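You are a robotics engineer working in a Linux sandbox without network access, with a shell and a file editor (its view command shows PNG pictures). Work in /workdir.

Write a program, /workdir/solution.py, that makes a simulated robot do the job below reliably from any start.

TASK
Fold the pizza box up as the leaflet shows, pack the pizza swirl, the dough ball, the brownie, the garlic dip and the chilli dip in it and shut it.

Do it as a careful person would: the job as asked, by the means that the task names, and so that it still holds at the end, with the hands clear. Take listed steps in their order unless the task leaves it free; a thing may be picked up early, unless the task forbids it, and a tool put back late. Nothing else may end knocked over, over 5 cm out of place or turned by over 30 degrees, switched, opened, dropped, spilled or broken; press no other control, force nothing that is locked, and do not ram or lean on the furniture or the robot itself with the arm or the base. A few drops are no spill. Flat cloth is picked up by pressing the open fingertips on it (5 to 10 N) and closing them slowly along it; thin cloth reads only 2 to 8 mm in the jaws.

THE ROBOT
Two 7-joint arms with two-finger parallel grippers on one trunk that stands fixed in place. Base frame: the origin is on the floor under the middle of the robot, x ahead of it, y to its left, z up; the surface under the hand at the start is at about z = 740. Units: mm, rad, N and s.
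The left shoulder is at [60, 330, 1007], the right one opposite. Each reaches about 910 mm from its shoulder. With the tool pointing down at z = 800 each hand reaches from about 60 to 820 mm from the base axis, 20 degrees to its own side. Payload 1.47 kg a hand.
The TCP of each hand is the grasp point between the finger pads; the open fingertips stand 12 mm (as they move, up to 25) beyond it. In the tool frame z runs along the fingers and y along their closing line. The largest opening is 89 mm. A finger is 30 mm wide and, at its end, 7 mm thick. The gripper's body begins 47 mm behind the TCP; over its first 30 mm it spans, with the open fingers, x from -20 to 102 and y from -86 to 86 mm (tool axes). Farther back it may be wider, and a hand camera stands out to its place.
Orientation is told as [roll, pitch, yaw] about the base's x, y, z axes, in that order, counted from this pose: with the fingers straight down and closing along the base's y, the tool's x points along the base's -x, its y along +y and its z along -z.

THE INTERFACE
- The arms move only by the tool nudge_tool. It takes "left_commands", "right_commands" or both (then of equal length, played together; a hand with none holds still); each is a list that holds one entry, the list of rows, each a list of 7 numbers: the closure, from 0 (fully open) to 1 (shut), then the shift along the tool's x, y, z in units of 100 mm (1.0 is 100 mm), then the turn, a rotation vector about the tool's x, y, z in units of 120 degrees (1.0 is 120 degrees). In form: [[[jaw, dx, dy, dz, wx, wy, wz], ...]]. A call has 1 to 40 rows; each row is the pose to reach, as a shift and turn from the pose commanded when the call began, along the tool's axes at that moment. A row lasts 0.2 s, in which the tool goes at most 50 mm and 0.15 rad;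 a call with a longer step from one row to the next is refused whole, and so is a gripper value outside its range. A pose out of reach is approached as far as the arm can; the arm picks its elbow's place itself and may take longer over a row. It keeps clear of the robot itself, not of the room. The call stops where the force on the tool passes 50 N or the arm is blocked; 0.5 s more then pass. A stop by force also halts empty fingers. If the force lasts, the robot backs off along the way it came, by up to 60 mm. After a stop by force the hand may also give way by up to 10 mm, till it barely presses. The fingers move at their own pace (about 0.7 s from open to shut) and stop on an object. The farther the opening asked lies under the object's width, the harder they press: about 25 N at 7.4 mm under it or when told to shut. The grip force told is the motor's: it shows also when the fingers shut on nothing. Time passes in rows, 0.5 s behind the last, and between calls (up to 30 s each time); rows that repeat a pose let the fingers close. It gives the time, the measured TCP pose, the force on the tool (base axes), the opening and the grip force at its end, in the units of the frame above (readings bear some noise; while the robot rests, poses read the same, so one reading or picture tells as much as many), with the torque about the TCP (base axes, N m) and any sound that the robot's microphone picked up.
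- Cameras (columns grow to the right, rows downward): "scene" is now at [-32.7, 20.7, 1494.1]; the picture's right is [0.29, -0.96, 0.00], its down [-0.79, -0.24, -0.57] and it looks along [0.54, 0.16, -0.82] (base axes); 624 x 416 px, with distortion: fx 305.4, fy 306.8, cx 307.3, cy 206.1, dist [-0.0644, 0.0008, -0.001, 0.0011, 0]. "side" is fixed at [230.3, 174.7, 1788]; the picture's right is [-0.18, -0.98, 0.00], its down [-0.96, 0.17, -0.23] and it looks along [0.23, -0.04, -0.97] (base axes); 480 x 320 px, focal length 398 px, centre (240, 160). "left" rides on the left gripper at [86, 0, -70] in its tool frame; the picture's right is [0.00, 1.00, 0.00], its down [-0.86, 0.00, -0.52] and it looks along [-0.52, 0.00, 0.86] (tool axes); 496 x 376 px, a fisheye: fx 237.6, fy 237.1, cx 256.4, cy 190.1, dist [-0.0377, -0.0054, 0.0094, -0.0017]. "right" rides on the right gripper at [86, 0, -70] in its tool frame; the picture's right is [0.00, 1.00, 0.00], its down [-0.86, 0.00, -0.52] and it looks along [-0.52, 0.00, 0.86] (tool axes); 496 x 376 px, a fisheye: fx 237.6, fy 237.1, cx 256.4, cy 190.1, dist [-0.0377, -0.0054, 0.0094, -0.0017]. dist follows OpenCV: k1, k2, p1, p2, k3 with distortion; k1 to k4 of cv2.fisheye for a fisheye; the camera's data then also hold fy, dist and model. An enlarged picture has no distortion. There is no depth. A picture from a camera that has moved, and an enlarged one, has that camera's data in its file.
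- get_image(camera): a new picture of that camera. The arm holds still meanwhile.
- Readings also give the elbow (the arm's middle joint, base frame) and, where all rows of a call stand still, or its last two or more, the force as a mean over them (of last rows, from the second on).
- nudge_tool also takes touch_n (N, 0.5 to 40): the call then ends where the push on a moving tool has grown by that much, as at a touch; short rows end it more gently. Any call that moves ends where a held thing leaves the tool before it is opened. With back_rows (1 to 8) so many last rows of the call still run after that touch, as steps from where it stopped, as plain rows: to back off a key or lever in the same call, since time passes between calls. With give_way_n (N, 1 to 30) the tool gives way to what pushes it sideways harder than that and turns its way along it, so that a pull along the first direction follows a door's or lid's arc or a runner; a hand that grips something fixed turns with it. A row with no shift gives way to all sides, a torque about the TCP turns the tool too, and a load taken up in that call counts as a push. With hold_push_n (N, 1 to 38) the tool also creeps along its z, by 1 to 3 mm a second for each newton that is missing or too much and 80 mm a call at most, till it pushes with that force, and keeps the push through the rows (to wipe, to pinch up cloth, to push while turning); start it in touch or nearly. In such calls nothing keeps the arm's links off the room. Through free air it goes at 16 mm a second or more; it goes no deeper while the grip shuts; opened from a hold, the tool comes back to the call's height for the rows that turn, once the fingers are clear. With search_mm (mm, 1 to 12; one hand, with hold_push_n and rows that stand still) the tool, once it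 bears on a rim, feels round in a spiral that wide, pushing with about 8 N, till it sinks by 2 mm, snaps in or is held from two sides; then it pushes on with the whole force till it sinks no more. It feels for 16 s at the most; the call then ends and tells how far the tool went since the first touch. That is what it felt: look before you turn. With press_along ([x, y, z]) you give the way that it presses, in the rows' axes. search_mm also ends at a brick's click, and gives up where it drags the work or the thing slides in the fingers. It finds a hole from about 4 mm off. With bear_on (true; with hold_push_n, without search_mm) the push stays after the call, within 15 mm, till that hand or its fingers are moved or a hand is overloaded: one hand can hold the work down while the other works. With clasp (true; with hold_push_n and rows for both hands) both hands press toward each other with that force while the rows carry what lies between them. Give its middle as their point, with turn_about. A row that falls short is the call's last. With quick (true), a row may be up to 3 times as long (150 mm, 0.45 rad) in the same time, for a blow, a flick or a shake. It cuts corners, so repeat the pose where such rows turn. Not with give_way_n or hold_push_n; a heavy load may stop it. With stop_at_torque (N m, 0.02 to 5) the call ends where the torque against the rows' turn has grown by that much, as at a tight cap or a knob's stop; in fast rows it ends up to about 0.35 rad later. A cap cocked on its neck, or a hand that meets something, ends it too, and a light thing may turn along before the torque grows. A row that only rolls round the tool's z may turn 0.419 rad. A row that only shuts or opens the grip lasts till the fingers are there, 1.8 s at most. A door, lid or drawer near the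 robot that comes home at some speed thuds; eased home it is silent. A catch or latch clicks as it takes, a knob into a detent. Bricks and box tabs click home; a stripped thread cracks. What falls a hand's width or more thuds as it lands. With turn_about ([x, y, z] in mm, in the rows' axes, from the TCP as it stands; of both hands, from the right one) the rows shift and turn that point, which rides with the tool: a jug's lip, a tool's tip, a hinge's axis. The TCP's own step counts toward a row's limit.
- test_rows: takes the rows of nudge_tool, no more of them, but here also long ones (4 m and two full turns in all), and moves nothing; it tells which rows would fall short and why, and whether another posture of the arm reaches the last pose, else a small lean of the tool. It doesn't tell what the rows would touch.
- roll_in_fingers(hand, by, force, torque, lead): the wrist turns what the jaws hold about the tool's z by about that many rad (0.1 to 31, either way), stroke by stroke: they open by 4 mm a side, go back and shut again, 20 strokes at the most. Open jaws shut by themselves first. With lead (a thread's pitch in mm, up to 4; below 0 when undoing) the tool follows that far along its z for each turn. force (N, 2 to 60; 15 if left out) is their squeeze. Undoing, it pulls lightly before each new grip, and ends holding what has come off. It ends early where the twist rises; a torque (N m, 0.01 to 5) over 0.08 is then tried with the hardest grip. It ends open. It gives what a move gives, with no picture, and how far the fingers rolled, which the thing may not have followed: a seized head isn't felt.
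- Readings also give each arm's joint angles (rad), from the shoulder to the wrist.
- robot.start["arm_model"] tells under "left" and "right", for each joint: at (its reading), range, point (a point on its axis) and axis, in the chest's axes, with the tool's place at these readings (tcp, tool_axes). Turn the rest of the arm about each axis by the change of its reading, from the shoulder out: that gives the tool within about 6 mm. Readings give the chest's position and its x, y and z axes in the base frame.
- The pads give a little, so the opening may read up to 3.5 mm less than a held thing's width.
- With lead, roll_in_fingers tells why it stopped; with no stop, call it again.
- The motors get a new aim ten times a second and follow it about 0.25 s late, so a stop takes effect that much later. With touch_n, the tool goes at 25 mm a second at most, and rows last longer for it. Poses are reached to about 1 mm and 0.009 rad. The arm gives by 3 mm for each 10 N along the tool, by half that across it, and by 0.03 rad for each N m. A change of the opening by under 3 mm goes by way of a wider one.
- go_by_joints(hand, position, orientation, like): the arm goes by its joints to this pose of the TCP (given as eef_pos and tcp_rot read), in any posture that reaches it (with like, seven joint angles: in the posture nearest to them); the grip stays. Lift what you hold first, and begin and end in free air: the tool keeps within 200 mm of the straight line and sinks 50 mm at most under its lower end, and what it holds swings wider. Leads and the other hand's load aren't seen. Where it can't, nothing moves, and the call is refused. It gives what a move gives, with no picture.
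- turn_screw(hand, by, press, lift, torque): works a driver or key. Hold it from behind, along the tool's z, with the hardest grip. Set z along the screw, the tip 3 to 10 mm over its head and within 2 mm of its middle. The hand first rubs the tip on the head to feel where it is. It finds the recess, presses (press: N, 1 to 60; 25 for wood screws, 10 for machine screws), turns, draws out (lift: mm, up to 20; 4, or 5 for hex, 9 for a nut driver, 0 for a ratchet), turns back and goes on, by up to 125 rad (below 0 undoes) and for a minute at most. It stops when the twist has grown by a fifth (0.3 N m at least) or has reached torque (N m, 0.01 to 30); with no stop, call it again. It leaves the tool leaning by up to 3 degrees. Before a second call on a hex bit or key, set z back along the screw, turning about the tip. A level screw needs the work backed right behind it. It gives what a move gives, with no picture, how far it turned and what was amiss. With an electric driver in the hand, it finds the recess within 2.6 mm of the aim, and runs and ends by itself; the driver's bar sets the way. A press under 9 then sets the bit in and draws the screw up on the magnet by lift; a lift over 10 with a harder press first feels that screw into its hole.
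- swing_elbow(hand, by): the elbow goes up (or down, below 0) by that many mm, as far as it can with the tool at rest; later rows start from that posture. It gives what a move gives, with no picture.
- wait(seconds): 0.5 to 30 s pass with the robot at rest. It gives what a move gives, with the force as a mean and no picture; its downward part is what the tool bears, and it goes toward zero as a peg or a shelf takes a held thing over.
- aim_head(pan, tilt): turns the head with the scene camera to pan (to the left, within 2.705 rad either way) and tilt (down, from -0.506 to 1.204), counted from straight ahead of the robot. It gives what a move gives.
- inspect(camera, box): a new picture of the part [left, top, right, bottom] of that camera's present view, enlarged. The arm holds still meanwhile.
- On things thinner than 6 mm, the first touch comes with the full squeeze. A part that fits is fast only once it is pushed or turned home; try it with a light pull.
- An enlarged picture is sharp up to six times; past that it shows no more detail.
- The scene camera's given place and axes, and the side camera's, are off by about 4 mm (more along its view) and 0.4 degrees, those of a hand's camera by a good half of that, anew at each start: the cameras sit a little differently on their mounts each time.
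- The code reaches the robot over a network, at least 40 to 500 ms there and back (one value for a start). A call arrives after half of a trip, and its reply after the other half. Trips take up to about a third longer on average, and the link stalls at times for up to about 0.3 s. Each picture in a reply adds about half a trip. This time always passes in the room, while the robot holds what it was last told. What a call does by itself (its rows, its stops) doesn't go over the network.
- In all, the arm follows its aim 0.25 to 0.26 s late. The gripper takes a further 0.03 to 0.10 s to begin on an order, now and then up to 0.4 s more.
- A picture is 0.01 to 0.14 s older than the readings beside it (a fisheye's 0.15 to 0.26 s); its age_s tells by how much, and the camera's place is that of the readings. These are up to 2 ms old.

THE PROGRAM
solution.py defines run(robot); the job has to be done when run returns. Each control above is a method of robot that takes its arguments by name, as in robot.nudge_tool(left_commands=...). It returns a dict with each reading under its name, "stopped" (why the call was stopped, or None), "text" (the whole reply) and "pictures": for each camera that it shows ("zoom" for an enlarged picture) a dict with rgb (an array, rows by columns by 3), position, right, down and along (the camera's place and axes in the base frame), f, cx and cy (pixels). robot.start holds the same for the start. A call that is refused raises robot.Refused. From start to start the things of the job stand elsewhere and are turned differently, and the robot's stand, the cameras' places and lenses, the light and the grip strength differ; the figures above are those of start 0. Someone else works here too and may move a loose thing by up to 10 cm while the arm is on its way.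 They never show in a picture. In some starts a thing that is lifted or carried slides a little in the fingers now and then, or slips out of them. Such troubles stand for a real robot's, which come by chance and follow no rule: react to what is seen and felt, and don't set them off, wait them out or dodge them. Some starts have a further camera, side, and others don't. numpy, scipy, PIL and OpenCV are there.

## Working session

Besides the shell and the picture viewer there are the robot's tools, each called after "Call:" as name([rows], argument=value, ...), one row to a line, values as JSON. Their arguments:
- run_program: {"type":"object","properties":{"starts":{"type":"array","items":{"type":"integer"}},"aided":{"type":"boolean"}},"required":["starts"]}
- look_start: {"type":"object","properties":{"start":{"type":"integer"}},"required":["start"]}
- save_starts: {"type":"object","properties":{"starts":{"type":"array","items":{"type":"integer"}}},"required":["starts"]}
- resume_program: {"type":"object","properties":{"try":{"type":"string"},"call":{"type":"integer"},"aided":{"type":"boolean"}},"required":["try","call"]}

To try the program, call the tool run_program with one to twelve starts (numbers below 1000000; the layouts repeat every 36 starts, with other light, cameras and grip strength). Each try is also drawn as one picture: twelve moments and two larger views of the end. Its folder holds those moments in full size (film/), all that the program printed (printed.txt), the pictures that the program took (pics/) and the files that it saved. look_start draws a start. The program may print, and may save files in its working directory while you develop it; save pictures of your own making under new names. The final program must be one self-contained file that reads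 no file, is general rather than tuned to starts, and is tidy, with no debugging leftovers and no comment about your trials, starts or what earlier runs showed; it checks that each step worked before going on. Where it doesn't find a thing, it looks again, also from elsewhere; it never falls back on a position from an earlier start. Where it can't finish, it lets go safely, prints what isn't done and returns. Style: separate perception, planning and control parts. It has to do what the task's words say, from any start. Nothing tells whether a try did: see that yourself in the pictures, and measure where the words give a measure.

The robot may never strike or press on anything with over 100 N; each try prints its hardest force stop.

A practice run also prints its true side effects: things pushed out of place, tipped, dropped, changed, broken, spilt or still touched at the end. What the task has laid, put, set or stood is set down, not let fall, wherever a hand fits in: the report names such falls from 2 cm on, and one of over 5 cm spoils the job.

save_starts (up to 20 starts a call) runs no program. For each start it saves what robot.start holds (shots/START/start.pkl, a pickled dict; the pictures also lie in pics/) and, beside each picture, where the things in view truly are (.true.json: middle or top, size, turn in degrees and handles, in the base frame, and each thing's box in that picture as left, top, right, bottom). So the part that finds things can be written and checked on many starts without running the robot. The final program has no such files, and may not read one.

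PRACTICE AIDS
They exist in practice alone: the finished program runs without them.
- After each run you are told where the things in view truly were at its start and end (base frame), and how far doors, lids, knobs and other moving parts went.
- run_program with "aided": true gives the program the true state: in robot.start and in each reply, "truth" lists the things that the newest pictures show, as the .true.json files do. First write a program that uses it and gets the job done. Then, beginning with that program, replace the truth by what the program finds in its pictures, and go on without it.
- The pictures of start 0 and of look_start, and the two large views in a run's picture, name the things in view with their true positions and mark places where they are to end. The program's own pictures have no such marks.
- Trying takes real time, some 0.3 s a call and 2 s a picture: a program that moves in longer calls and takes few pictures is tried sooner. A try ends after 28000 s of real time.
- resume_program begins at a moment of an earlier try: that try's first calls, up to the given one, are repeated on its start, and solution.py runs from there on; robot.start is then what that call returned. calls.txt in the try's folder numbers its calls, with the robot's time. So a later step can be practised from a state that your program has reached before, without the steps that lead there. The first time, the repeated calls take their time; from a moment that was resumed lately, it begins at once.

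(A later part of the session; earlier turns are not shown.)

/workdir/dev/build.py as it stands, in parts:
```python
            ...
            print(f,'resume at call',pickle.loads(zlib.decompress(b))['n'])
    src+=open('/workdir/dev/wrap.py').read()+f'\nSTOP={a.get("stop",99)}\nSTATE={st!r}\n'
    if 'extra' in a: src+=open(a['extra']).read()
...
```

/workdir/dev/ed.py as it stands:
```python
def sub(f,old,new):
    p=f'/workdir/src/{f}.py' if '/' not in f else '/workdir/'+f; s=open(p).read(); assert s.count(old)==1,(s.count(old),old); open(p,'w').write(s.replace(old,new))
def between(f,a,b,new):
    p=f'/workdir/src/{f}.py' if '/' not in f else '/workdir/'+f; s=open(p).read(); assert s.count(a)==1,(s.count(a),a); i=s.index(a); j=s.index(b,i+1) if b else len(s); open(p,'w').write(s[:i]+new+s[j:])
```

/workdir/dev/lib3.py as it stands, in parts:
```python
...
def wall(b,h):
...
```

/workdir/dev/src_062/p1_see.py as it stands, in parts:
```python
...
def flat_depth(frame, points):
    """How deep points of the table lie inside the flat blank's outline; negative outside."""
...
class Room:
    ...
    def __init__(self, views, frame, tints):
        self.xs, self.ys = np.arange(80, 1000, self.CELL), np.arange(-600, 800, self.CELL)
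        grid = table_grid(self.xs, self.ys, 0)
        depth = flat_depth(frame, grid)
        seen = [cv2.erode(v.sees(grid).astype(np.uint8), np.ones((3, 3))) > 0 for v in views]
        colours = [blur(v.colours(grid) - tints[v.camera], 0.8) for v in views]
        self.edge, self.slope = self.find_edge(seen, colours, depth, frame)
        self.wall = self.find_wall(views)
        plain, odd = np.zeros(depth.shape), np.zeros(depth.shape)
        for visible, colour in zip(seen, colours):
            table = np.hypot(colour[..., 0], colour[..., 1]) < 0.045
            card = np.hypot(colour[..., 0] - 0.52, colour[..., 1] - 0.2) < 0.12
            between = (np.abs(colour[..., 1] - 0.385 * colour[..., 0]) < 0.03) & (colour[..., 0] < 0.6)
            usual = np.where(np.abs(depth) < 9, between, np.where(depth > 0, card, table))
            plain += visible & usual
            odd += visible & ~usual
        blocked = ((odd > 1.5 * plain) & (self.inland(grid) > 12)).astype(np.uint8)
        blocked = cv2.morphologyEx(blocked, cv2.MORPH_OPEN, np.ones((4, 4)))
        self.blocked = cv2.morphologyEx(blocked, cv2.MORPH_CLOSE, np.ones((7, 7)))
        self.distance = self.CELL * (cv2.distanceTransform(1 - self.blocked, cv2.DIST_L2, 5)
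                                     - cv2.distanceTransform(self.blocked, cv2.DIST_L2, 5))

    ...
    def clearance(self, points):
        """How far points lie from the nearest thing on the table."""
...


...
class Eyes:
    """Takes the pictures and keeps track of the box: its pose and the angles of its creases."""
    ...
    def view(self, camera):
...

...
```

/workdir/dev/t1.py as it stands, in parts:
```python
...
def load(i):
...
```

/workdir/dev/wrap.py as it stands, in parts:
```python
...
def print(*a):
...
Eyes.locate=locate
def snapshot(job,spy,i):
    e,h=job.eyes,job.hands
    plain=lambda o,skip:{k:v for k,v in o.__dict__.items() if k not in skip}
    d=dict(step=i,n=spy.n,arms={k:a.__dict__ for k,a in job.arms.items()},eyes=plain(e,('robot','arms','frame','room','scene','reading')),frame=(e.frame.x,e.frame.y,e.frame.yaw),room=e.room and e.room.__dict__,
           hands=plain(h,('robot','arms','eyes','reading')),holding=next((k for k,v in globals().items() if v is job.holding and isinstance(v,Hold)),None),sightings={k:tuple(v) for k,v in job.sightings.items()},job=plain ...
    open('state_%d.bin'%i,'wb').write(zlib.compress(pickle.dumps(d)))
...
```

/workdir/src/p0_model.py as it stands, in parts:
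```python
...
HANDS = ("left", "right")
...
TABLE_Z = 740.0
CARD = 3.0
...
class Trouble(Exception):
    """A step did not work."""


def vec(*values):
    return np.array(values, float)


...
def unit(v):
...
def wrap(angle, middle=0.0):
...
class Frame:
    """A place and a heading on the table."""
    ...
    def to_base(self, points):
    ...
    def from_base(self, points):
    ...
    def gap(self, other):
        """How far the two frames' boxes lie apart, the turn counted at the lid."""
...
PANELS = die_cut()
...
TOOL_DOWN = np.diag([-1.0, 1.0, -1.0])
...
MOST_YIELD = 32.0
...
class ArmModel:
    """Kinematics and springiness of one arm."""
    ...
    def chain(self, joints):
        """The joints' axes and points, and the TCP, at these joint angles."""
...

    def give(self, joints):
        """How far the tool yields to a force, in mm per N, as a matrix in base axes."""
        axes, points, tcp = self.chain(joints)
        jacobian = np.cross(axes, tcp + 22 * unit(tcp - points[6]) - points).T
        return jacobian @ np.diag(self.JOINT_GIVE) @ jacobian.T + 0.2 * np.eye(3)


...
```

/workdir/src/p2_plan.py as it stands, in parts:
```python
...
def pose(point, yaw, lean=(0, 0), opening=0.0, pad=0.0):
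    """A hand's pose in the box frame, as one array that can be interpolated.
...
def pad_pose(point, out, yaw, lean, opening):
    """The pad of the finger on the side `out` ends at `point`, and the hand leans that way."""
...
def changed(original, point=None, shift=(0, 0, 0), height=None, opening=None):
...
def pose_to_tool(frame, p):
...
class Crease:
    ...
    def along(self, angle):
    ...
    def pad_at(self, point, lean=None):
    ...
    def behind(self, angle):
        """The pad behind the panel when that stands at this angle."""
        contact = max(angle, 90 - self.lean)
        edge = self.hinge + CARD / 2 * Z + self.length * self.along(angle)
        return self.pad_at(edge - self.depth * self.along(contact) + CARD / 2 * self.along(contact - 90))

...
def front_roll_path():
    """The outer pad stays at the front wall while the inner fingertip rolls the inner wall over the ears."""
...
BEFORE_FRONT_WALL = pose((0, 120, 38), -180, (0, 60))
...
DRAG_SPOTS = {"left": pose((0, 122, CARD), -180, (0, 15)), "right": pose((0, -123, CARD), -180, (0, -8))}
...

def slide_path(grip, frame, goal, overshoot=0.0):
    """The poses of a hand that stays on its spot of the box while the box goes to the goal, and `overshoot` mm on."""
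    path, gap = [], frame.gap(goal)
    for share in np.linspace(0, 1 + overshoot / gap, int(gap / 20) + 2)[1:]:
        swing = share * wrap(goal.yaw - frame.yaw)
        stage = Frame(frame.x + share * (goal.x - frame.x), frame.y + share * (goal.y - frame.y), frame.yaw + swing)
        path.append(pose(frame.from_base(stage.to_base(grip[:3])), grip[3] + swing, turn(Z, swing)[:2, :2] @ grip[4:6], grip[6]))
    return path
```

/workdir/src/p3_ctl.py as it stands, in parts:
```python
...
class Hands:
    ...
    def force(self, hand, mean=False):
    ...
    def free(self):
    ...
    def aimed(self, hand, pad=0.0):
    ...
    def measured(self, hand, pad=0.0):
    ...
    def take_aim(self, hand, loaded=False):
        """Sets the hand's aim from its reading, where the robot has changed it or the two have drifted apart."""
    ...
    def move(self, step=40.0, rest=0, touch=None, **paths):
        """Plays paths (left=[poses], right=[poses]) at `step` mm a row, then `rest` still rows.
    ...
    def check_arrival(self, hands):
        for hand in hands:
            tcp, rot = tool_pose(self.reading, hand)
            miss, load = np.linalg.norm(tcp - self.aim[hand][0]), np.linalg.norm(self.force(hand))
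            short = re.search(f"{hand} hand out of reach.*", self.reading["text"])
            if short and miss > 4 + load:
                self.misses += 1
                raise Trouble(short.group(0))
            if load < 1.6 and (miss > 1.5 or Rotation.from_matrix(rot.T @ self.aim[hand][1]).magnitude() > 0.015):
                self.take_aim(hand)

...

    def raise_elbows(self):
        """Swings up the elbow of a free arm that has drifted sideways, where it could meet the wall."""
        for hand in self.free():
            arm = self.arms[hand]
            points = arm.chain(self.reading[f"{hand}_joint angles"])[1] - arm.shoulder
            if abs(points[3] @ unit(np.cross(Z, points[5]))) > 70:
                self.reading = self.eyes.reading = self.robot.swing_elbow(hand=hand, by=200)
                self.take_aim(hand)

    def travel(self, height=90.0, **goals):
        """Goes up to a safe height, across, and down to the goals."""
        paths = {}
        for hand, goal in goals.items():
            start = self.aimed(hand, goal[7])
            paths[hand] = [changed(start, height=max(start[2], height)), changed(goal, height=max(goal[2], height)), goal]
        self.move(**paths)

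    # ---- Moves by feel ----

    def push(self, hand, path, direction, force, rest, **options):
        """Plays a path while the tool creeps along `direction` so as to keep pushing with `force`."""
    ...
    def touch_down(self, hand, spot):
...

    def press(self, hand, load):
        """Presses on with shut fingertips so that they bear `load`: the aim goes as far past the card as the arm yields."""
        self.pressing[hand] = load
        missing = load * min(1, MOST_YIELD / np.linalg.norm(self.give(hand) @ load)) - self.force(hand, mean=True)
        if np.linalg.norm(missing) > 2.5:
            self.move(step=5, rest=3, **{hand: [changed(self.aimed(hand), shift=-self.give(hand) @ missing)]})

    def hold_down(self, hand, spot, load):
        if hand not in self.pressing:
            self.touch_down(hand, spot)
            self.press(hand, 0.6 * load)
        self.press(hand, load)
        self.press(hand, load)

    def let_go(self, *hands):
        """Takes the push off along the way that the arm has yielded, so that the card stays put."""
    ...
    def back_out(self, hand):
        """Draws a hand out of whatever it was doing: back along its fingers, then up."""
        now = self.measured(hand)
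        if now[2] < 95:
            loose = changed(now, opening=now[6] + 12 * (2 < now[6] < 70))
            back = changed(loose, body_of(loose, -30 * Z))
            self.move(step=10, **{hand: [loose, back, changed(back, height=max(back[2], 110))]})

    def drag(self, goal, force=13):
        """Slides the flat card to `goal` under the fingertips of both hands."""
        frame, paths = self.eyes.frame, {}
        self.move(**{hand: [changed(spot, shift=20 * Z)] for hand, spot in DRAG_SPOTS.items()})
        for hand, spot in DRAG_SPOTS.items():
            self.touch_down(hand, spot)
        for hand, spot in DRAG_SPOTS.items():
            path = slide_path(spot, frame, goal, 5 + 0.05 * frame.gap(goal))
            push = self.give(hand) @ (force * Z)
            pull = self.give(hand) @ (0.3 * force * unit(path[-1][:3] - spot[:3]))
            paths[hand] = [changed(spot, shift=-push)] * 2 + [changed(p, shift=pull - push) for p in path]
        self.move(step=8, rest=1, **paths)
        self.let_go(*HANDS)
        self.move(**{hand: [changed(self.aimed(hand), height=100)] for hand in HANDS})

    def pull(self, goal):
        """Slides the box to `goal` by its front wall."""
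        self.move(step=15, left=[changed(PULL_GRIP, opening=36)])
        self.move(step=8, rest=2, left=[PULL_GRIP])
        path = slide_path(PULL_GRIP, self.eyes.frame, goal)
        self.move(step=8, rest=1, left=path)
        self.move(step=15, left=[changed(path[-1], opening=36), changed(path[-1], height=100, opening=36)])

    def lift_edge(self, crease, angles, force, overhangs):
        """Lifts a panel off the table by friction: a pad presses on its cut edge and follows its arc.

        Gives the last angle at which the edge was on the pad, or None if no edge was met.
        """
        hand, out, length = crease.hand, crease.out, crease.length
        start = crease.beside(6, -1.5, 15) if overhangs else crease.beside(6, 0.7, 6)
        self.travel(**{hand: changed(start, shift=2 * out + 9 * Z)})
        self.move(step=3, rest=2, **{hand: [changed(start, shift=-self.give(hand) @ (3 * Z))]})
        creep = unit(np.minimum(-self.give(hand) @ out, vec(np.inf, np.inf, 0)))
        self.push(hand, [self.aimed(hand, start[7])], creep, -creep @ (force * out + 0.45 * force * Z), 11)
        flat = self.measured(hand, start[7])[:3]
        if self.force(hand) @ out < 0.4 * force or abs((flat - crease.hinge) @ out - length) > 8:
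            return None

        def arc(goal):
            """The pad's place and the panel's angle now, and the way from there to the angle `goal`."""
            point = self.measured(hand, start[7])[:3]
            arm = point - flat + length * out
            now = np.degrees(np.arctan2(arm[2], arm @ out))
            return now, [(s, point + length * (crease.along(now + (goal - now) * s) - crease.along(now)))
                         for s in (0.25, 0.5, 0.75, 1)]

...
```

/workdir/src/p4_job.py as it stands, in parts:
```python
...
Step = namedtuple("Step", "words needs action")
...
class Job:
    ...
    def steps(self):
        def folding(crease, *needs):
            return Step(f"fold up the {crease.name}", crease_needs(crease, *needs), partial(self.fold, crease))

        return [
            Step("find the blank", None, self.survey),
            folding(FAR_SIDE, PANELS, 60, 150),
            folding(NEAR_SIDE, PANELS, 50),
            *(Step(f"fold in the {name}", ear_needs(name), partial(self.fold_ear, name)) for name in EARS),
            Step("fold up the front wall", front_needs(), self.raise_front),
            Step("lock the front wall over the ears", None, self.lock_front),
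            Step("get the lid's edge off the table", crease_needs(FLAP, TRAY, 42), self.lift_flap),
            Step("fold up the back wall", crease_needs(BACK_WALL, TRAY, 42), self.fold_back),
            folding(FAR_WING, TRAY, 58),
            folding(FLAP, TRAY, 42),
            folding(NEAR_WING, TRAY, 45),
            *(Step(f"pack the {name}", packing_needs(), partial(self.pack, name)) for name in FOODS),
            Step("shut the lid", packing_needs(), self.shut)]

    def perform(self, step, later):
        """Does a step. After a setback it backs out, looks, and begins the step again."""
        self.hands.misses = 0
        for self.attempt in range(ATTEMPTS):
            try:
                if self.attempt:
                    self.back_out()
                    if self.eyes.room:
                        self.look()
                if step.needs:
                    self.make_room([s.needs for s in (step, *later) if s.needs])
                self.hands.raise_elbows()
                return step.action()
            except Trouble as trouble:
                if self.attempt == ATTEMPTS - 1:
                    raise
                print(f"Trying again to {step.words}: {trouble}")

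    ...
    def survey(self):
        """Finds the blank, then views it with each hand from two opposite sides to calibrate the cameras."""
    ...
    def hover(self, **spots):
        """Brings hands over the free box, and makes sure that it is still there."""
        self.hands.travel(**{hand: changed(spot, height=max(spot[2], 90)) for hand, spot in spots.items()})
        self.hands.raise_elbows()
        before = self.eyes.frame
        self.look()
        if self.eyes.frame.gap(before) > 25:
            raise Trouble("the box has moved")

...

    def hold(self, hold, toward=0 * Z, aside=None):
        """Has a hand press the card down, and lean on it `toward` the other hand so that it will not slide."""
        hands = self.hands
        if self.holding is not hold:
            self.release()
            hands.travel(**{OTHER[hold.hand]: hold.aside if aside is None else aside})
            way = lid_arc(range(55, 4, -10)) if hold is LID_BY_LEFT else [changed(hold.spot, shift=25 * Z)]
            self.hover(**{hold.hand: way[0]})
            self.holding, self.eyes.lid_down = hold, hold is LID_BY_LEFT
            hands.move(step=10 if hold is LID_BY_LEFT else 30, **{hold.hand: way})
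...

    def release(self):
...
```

```bash
cd /workdir; cat > dev/ik.py <<'E'
import sys,pickle,numpy as np
src=''.join(open('/workdir/src/'+f).read() for f in('p0_model.py','p1_see.py','p2_plan.py'));exec(src)
np.set_printoptions(precision=2,suppress=True,linewidth=200)
start=pickle.load(open('/workdir/shots/25/start.pkl','rb'))
def fk(arm,hand,q):
    rot=np.eye(3); axes,points,tcp=arm.chain(q)
    for a,c in zip(arm.axes,np.array(q)-arm.zero): rot=Rotation.from_rotvec(rot@a*c).as_matrix()@rot
    return tcp,rot@np.array(start['arm_model'][hand]['tool_axes'],float).T,points
def swivel(arm,points):
    s=arm.shoulder; a=unit(points[5]-s); side=unit(np.cross(Z,a)); up=np.cross(a,side); e=points[3]-s
    return np.degrees(np.arctan2(e@side,e@up))
def ik(hand,tcp,rot,sw,q0):
    arm=ArmModel(start,hand)
    def f(q):
        t,r,p=fk(arm,hand,q); return np.r_[t-tcp,200*Rotation.from_matrix(r@rot.T).as_rotvec(),3*(swivel(arm,p)-sw)]
    r=least_squares(f,q0); return r.x,r.cost,fk(arm,hand,r.x)[2],arm.chain(r.x)[0]
if __name__=='__main__':
    print(start['arm_model']['left']['range'])
    L=pickle.load(open('/workdir/runs/067_start25/looks.pkl','rb')); q0=[l for l in L if l['n']>=193][0]['reading']['left_joint angles']; print(q0)
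    for name,f,p in (('25 roll',Frame(514,89,0),front_roll_path()[0][-1]),('25 shut',Frame(514,89,0),BEFORE_FRONT_WALL),('15 shut',Frame(424,267,-8),BEFORE_FRONT_WALL),('25 up',Frame(514,89,0),front_roll_path()[0][0])):
        t,r,_=pose_to_tool(f,p); q=q0
        for sw in (30,15,0,-15,-30):
            q,c,P,A=ik('left',t,r,sw,q); print(name,sw,q,round(c,2),P[3].round(),A[3])
E
python dev/ik.py
```

```text
[[-3.05433, 3.05433], [-2.02458, 2.05949], [-3.05433, 3.05433], [-0.05236, 3.15905], [-3.05433, 3.05433], [-1.65806, 3.10669], [-3.05433, 3.05433]]
[-0.747, 0.155, 0.812, 2.265, -0.01, 0.757, 0.087]
25 roll 30 [-0.89  0.71  0.87  2.04  0.6   0.82 -0.58] 0.0 [ 229.  473. 1206.] [-0.13  0.86 -0.5 ]
25 roll 15 [-0.57  0.56  0.51  2.01  0.88  0.98 -0.75] 0.0 [ 239.  413. 1230.] [-0.12  0.96 -0.26]
25 roll 0 [-0.12  0.51  0.    1.99  1.09  1.16 -0.86] 0.0 [ 247.  352. 1237.] [-0.12  0.99 -0.  ]
25 roll -15 [ 0.31  0.57 -0.5   1.97  1.28  1.35 -0.93] 0.0 [ 255.  293. 1229.] [-0.11  0.96  0.26]
25 roll -30 [ 0.61  0.72 -0.87  1.96  1.44  1.56 -0.97] 0.0 [ 262.  239. 1206.] [-0.1   0.86  0.5 ]
25 shut 30 [-0.97  0.73  0.84  2.17  0.69  0.84 -0.78] 0.0 [ 217.  491. 1202.] [-0.24  0.83 -0.5 ]
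25 shut 15 [-0.65  0.58  0.49  2.14  0.95  1.01 -0.94] 0.0 [ 234.  430. 1227.] [-0.22  0.94 -0.26]
25 shut 0 [-0.19  0.52  0.    2.12  1.15  1.2  -1.04] 0.0 [ 249.  367. 1234.] [-0.19  0.98 -0.  ]
25 shut -15 [ 0.25  0.59 -0.49  2.1   1.31  1.41 -1.11] 0.0 [ 261.  304. 1225.] [-0.16  0.95  0.26]
25 shut -30 [ 0.55  0.73 -0.84  2.1   1.46  1.62 -1.14] 0.0 [ 270.  247. 1201.] [-0.12  0.86  0.5 ]
15 shut 30 [-1.31  0.78  0.78  2.02  0.27  1.25 -0.82] 0.0 [ 155.  546. 1188.] [-0.56  0.66 -0.5 ]
15 shut 15 [-1.    0.64  0.44  2.    0.5   1.34 -1.  ] 0.0 [ 194.  498. 1213.] [-0.58  0.77 -0.26]
15 shut 0 [-0.6   0.6   0.    1.98  0.7   1.46 -1.16] 0.0 [ 232.  447. 1220.] [-0.56  0.83 -0.  ]
15 shut -15 [-0.21  0.65 -0.44  1.95  0.87  1.62 -1.29] 0.0 [ 266.  396. 1211.] [-0.52  0.82  0.26]
15 shut -30 [ 0.07  0.79 -0.78  1.93  1.03  1.79 -1.39] 0.0 [ 296.  349. 1187.] [-0.44  0.75  0.5 ]
25 up 30 [-1.1   0.6   1.08  2.07 -0.04  0.81 -0.07] 0.0 [ 185.  475. 1235.] [-0.1   0.86 -0.5 ]
25 up 15 [-0.78  0.4   0.71  2.06  0.31  0.85 -0.31] 0.0 [ 192.  412. 1261.] [-0.1   0.96 -0.26]
25 up 0 [-0.12  0.32  0.    2.03  0.61  0.95 -0.52] 0.0 [ 201.  347. 1269.] [-0.12  0.99 -0.  ]
25 up -15 [ 0.51  0.41 -0.69  2.01  0.86  1.1  -0.68] 0.0 [ 211.  285. 1260.] [-0.14  0.96  0.25]
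25 up -30 [ 0.81  0.59 -1.08  1.98  1.06  1.27 -0.79] 0.0 [ 221.  229. 1236.] [-0.16  0.86  0.49]
```

```bash
cd /workdir; python - <<'E'
import re,glob,numpy as np
out=[]
for f in sorted(glob.glob('runs/06[27]_start*/calls_log.txt')):
    step=''; prev=None
    for l in open(f):
        if l.startswith('=='): step=l.split()[1]
        m=re.search(r'\| ([LR]) n(\d+) \[(.*?)\] y(\S+) l\[(.*?)\] w(\S+) F\[(.*?)\] e(\S+)',l)
        if not m: continue
        e=np.array(list(map(float,m.group(8).split(',')))); sh=np.array([60,330 if m.group(1)=='L' else -330])
        if re.search(r'lift>lift_edge \|',l) and prev and 'travel' in prev[0]:
            F=np.array(list(map(float,m.group(7).split())))
            out.append((round(np.linalg.norm(e[:2]-sh)),round(np.linalg.norm(prev[1][:2]-sh)),f.split('/')[1][2:],step,m.group(1),F[2],round(np.linalg.norm(F[:2]),1),round(np.linalg.norm(e-prev[1]))))
        prev=(l,e)
out.sort()
for o in out[:22]: print(o)
print([o[5] for o in out[22:]])
E
grep -n "Trying" runs/067_start28/out.txt | cut -c1-250
```

```text
(9, 11, '2_start5', '9', 'R', np.float64(6.0), np.float64(1.1), 11)
(9, 16, '7_start5', '9', 'R', np.float64(0.6), np.float64(0.4), 12)
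(21, 16, '7_start13', '9', 'R', np.float64(14.1), np.float64(5.2), 6)
(31, 17, '7_start13', '9', 'R', np.float64(7.5), np.float64(3.3), 15)
(34, 30, '7_start13', '9', 'R', np.float64(6.9), np.float64(2.2), 7)
(41, 30, '7_start28', '9', 'R', np.float64(9.2), np.float64(2.9), 11)
(55, 50, '2_start9', '9', 'R', np.float64(4.8), np.float64(1.2), 8)
(60, 50, '7_start7', '13', 'R', np.float64(18.4), np.float64(10.1), 48)
(62, 51, '7_start26', '9', 'R', np.float64(1.4), np.float64(0.3), 12)
(62, 54, '7_start13', '7', 'L', np.float64(2.0), np.float64(1.2), 11)
(62, 56, '7_start26', '9', 'R', np.float64(6.1), np.float64(1.3), 6)
(66, 61, '7_start34', '7', 'L', np.float64(5.6), np.float64(1.3), 5)
(68, 59, '7_start15', '7', 'L', np.float64(-0.2), np.float64(0.6), 10)
(70, 76, '7_start5', '13', 'R', np.float64(-0.2), np.float64(0.5), 14)
(73, 79, '2_start9', '13', 'R', np.float64(3.6), np.float64(0.4), 14)
(76, 56, '7_start18', '13', 'R', np.float64(0.2), np.float64(0.5), 28)
(77, 75, '7_start21', '7', 'L', np.float64(3.8), np.float64(1.6), 4)
(78, 67, '7_start7', '9', 'R', np.float64(8.5), np.float64(3.0), 11)
(78, 71, '7_start12', '9', 'R', np.float64(4.8), np.float64(1.3), 9)
(79, 62, '7_start34', '2', 'R', np.float64(0.2), np.float64(0.7), 20)
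(80, 69, '2_start5', '7', 'L', np.float64(1.7), np.float64(0.9), 11)
(85, 67, '2_start18', '13', 'R', np.float64(-0.6), np.float64(0.4), 22)
[np.float64(3.5), np.float64(6.5), np.float64(2.1), np.float64(2.3), np.float64(4.5), np.float64(10.2), np.float64(1.0), np.float64(2.0), np.float64(2.6), np.float64(-0.2), np.float64(1.5), np.float64(5.1), np.float64(3.4), np.float64(3.6), np.float64(7.1), np.float64(6.7), np.float64(0.1), np.float64(1.7), np.float64(2.9), np.float64(2.5), np.float64(3.2), np.float64(1.1), np.float64(2.2), np.float64(4.5), np.float64(4.6), np.float64(1.6), np.float64(2.5), np.float64(3.7), np.float64(2.3), np.float64(0.8), np.float64(0.5), np.float64(5.7), np.float64(4.3), np.float64(3.6), np.float64(3.5), np.float64(3.4), np.float64(3.2), np.float64(4.3), np.float64(3.3), np.float64(4.5), np.float64(1.3), np.float64(3.0), np.float64(1.7), np.float64(0.2), np.float64(6.8), np.float64(-0.1), np.float64(2.6), np.float64(2.5), np.float64(0.3), np.float64(2.6), np.float64(3.4), np.float64(3.8), np.float64(2.9), np.float64(0.9), np.float64(2.2), np.float64(0.8), np.float64(2.0), np.float64(7.8), np.float64(0.5), np.float64(4.6), np.float64(-0.5), np.float64(3.7), np.float64(2.8), np.float64(1.8), np.float64(2.2), np.float64(1.8), np.float64(2.5), np.float64(3.5), np.float64(3.5), np.float64(3.3), np.float64(3.0), np.float64(3.0), np.float64(3.4), np.float64(3.2), np.float64(1.9)]
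73:Trying again to fold up the near wing: stopped in row 21 (right hand): the force on the tool passed its limit at 50 N (the readings are from after the stop) (hand on the other arm); the commanded pose is now the measured one
```

```bash
cd /workdir; cp -r src dev/src_067; python - <<'E'
exec(open('/workdir/dev/ed.py').read())
sub('p0_model','''    def give(self, joints):''','''    def with_elbow_shifted(self, joints, shift):
        """Joint angles that leave the tool where it is and move the elbow by `shift` along y."""
        joints = np.array(joints)
        for _ in range(10):
            axes, points, tcp = self.chain(joints)
            idle = np.linalg.svd(np.r_[np.cross(axes, tcp - points).T / 300, axes.T])[2][-1]
            sideways = idle[:3] @ np.cross(axes[:3], points[3] - points[:3])[:, 1]
            joints += idle * np.clip(shift / 10 / sideways, -0.08, 0.08)
        return joints

    def give(self, joints):''')
sub('p0_model','''    """A step did not work."""
''','''    """A step did not work."""


class OutOfReach(Trouble):
    """A hand fell short of its pose."""
''')
sub('p1_see','''        self.distance = self.CELL * (''','''        self.on_blank = frame.from_base(grid[(self.blocked > 0) & (depth > 3)])
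        self.distance = self.CELL * (''')
sub('p2_plan','''        contact = max(angle, 90 - self.lean)
        edge = self.hinge + CARD / 2 * Z + self.length * self.along(angle)
        return self.pad_at(edge - self.depth * self.along(contact) + CARD / 2 * self.along(contact - 90))''',
'''        lean = max(self.lean, min(20, angle / 7))
        contact = max(angle, 90 - lean)
        edge = self.hinge + CARD / 2 * Z + self.length * self.along(angle)
        return self.pad_at(edge - self.depth * self.along(contact) + CARD / 2 * self.along(contact - 90), lean)''')
sub('p2_plan','''def slide_path(''','''def cloth_on_lid(room):
    """The points, in the box frame, of what lies on the lid's end where it reaches deepest in; or None."""
    points = room.on_blank[room.on_blank[:, 1] < -230]
    if len(points) < 6:
        return None
    deepest = points[np.argmax(flat_depth(Frame(), points + TABLE_Z * Z))]
    return points[np.abs(points[:, 0] - deepest[0]) < 60]


def gathering(cloth):
    """The outer finger stands in the cloth while the inner one sweeps it together along the card."""
    x = cloth[:, 0].mean()
    y = cloth[np.argsort(np.abs(cloth[:, 0] - x))[:len(cloth) // 2], 1].max() + 14
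    opening = np.clip(y + 392, 45, 85)
    return [pad_pose((x, y - opening + gap, CARD + 0.5), Y, -180, 8, gap) for gap in (opening, 0)]


def room_ahead(room, frame):
    """How far the flat blank can slide toward its front end."""
    rim = np.concatenate([panel.rim[panel.normal[:, 1] > 0.5] for panel in PANELS.values()])
    rim = rim[rim[:, 1] > 0]
    return next((ahead for ahead in range(10, 80, 2) if room.clearance(frame.to_base(rim + ahead * Y)).min() < 14), 80)


def slide_path(''')
sub('p3_ctl','''                self.misses += 1
                raise Trouble(short.group(0))''','''                self.misses += 1
                self.take_aim(hand)
                raise OutOfReach(short.group(0))''')
between('p3_ctl','    def raise_elbows(self):','    def travel(','''    def mind_elbows(self):
        """Swings up the elbow of a free arm that has drifted sideways, and takes the left one in from the wall."""
        for hand in self.free():
            if not -110 < self.elbow_offset(hand) < 70:
                self.reading = self.eyes.reading = self.robot.swing_elbow(hand=hand, by=200)
                self.take_aim(hand)
        room, arm = self.eyes.room, self.arms["left"]
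        while (room and room.wall - self.reading["left_elbow"][1] < 260 and self.elbow_offset("left") > -50
               and self.measured("left")[2] > 65):
            before, (tcp, rot, _) = self.reading["left_elbow"][1], self.aim["left"]
            with suppress(self.robot.Refused):
                self.reading = self.eyes.reading = self.robot.go_by_joints(
                    hand="left", position=tcp.tolist(), orientation=Rotation.from_matrix(rot @ TOOL_DOWN).as_euler("xyz").tolist(),
                    like=arm.with_elbow_shifted(self.reading["left_joint angles"], -40).tolist())
                self.take_aim("left")
            if self.reading["left_elbow"][1] > before - 8:
                break

    def elbow_offset(self, hand):
        """How far the elbow stands to the left of the upright plane through shoulder and wrist."""
        arm = self.arms[hand]
        points = arm.chain(self.reading[f"{hand}_joint angles"])[1] - arm.shoulder
        return points[3] @ unit(np.cross(Z, points[5]))

''')
sub('p3_ctl','''        self.move(**paths)

    # ---- Moves by feel''','''        self.move(**paths)
        if goals.get("left", Z)[2] > 65:
            self.mind_elbows()

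    # ---- Moves by feel''')
between('p3_ctl','    def press(self, hand, load):','    def hold_down(','''    def bear(self, hand, load):
        """Makes the fingertips bear `load`: the aim goes as far past what they touch as the arm yields."""
        missing = load * min(1, MOST_YIELD / np.linalg.norm(self.give(hand) @ load)) - self.force(hand, mean=True)
        if np.linalg.norm(missing) > 2.5:
            self.move(step=5, rest=3, **{hand: [changed(self.aimed(hand), shift=-self.give(hand) @ missing)]})

    def press(self, hand, load):
        self.pressing[hand] = load
        self.bear(hand, load)

''')
sub('p3_ctl','''            self.move(step=10, **{hand: [loose, back, changed(back, height=max(back[2], 110))]})''','''            with suppress(OutOfReach):
                self.move(step=10, **{hand: [loose, back, changed(back, height=max(back[2], 110))]})''')
between('p3_ctl','    def drag(self, goal','    def pull(','''    def drag(self, goal, hands=HANDS, force=13):
        """Slides the flat card to `goal` under the fingertips."""
        frame, spots, paths = self.eyes.frame, {hand: DRAG_SPOTS[hand] for hand in hands}, {}
        self.move(**{hand: [changed(spot, shift=20 * Z)] for hand, spot in spots.items()})
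        for hand, spot in spots.items():
            self.touch_down(hand, spot)
        for hand, spot in spots.items():
            path = slide_path(spot, frame, goal, 5 + 0.05 * frame.gap(goal))
            push = self.give(hand) @ (force * Z)
            pull = self.give(hand) @ (0.3 * force * unit(path[-1][:3] - spot[:3]))
            paths[hand] = [changed(spot, shift=-push)] * 2 + [changed(p, shift=pull - push) for p in path]
        self.move(step=8, rest=1, **paths)
        self.let_go(*hands)
        self.move(**{hand: [changed(self.aimed(hand), height=100)] for hand in hands})

''')
sub('p3_ctl','''        creep = unit(''','''        for _ in range(0 if overhangs else 2):
            self.bear(hand, 3 * Z)
        creep = unit(''')
sub('p3_ctl','''        if self.force(hand) @ out < 0.4 * force or abs((flat - crease.hinge) @ out - length) > 8:
            return None
''','''        short = (flat - crease.hinge) @ out - length
        if short > 6:
            raise Trouble(f"the pad does not get to the {crease.name}'s edge")
        if short < -8 or self.force(hand) @ out < 0.4 * force:
            return None
''')
s=open('src/p4_job.py').read().replace('raise_elbows','mind_elbows'); open('src/p4_job.py','w').write(s)
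sub('p4_job','''            Step("find the blank", None, self.survey),
''','''            Step("find the blank", None, self.survey),
            Step("get the blank out from under the cloth", None, self.free_blank),
''')
sub('p4_job','''    def hold(self, hold, toward''','''    def free_blank(self):
        """Where a cloth lies on the lid, the right hand keeps it in its place while the left draws the blank out."""
        hands, eyes = self.hands, self.eyes
        cloth = cloth_on_lid(eyes.room)
        if cloth is None:
            return
        wide, pinch = gathering(cloth)
        ahead = room_ahead(eyes.room, eyes.frame)
        held = changed(pinch, shift=7 * Z)
        drawn = changed(held, shift=-max(0, pinch[1] + 450 - ahead) * Y)
        print('   cloth', len(cloth), wide, pinch, ahead, drawn)
        self.hover(left=DRAG_SPOTS["left"], right=wide)
        hands.hold_down("left", DRAG_SPOTS["left"], 12 * Z)
        hands.move(right=[changed(wide, height=35)])
        hands.move(step=4, touch=5, right=[wide])
        print('     down', hands.measured('right', 1), hands.force('right'))
        hands.move(step=8, rest=3, right=[pinch])
        hands.move(step=8, right=[held])
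        print('     pinched', hands.opening('right'), hands.force('right'))
        hands.let_go("left")
        hands.drag(Frame(*eyes.frame.to_base(ahead * Y)[:2], eyes.frame.yaw), ["left"], 18)
        hands.hold_down("left", changed(DRAG_SPOTS["left"], shift=ahead * Y), 12 * Z)
        hands.move(step=8, right=[drawn])
        eyes.view('scene'); eyes.view('right')
        hands.move(step=8, right=[changed(held, shift=-max(0, pinch[1] + 410 - ahead) * Y)])
        hands.move(step=10, right=[changed(hands.aimed("right"), opening=35)])
        hands.move(step=15, right=[changed(hands.aimed("right"), height=110)])
        self.release()
        self.survey()
        if cloth_on_lid(eyes.room) is not None:
            raise Trouble("the cloth still lies on the lid")

    def hold(self, hold, toward''')
sub('p4_job','''        self.hands.travel(**{hand: changed(spot, height=max(spot[2], 90)) for hand, spot in spots.items()})
        self.hands.mind_elbows()
''','''        self.hands.travel(**{hand: changed(spot, height=max(spot[2], 90)) for hand, spot in spots.items()})
        self.hands.mind_elbows()
''')
sub('dev/wrap.py','''def snapshot(''','''_calibrate=Eyes.calibrate; SURVEYS=[]
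def calibrate(self,views):
    ok=_calibrate(self,views); s=self.robot
    SURVEYS.append(dict(views=[dict(v.__dict__,rgb=None,warmth=None) for v in views],frame=(self.frame.x,self.frame.y,self.frame.yaw),room=self.room and self.room.__dict__,tints=self.tints))
    pickle.dump(SURVEYS,open('survey.pkl','wb'))
    print('   survey',ok,vec(*SURVEYS[-1]['frame']),self.room and (self.room.wall,self.room.edge,len(self.room.on_blank)),{k:[round(x) for x in v['centre']] for k,v in s.T.items() if 'cloth' in k or 'towel' in k})
    return ok
Eyes.calibrate=calibrate
def snapshot(''')
E
python dev/build.py stop=2; python - <<'E'
import sys; sys.path.insert(0,'/workdir/dev')
from ik import *
arm=ArmModel(start,'left')
for q in ([-0.78,0.4,0.71,2.06,0.31,0.85,-0.31],[-0.747,0.155,0.812,2.265,-0.01,0.757,0.087]):
  for i in range(4):
    q2=arm.with_elbow_shifted(q,-40); print(q2,arm.chain(q2)[1][3].round(),(arm.chain(q2)[2]-arm.chain(q)[2]).round(1),'mid',(arm.chain((q2+q)/2)[2]-arm.chain(q)[2]).round(1)); q=q2
E
```

```text
1922 lines
[-0.41  0.33  0.32  2.05  0.5   0.91 -0.44] [ 196.  372. 1269.] [ 0.8 -0.   1.9] mid [-1.7  0.1 -3.8]
[ 0.06  0.32 -0.2   2.03  0.68  0.98 -0.56] [ 200.  332. 1270.] [ 0.9 -0.1  2. ] mid [-1.7  0.2 -3.9]
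[ 0.47  0.38 -0.65  2.01  0.84  1.08 -0.66] [ 206.  291. 1264.] [ 0.8 -0.2  1.9] mid [-1.7  0.3 -3.8]
[ 0.73  0.5  -0.97  1.99  0.98  1.2  -0.74] [ 212.  251. 1250.] [ 0.7 -0.3  1.6] mid [-1.5  0.6 -3.3]
[-0.2   0.11  0.26  2.26  0.12  0.76 -0.01] [ 143.  333. 1293.] [ 0.5 -0.1  1.4] mid [-1.   0.3 -2.8]
[ 0.36  0.11 -0.31  2.26  0.2   0.77 -0.07] [ 142.  316. 1293.] [ 0.3 -0.   0.8] mid [-0.6  0.1 -1.5]
[ 0.91  0.16 -0.87  2.26  0.32  0.79 -0.16] [ 140.  292. 1291.] [ 0.5 -0.   1.4] mid [-1.1 -0.  -2.8]
[ 1.25  0.28 -1.23  2.24  0.51  0.84 -0.29] [ 138.  252. 1284.] [ 0.8 -0.3  2. ] mid [-1.7  0.6 -4. ]
```

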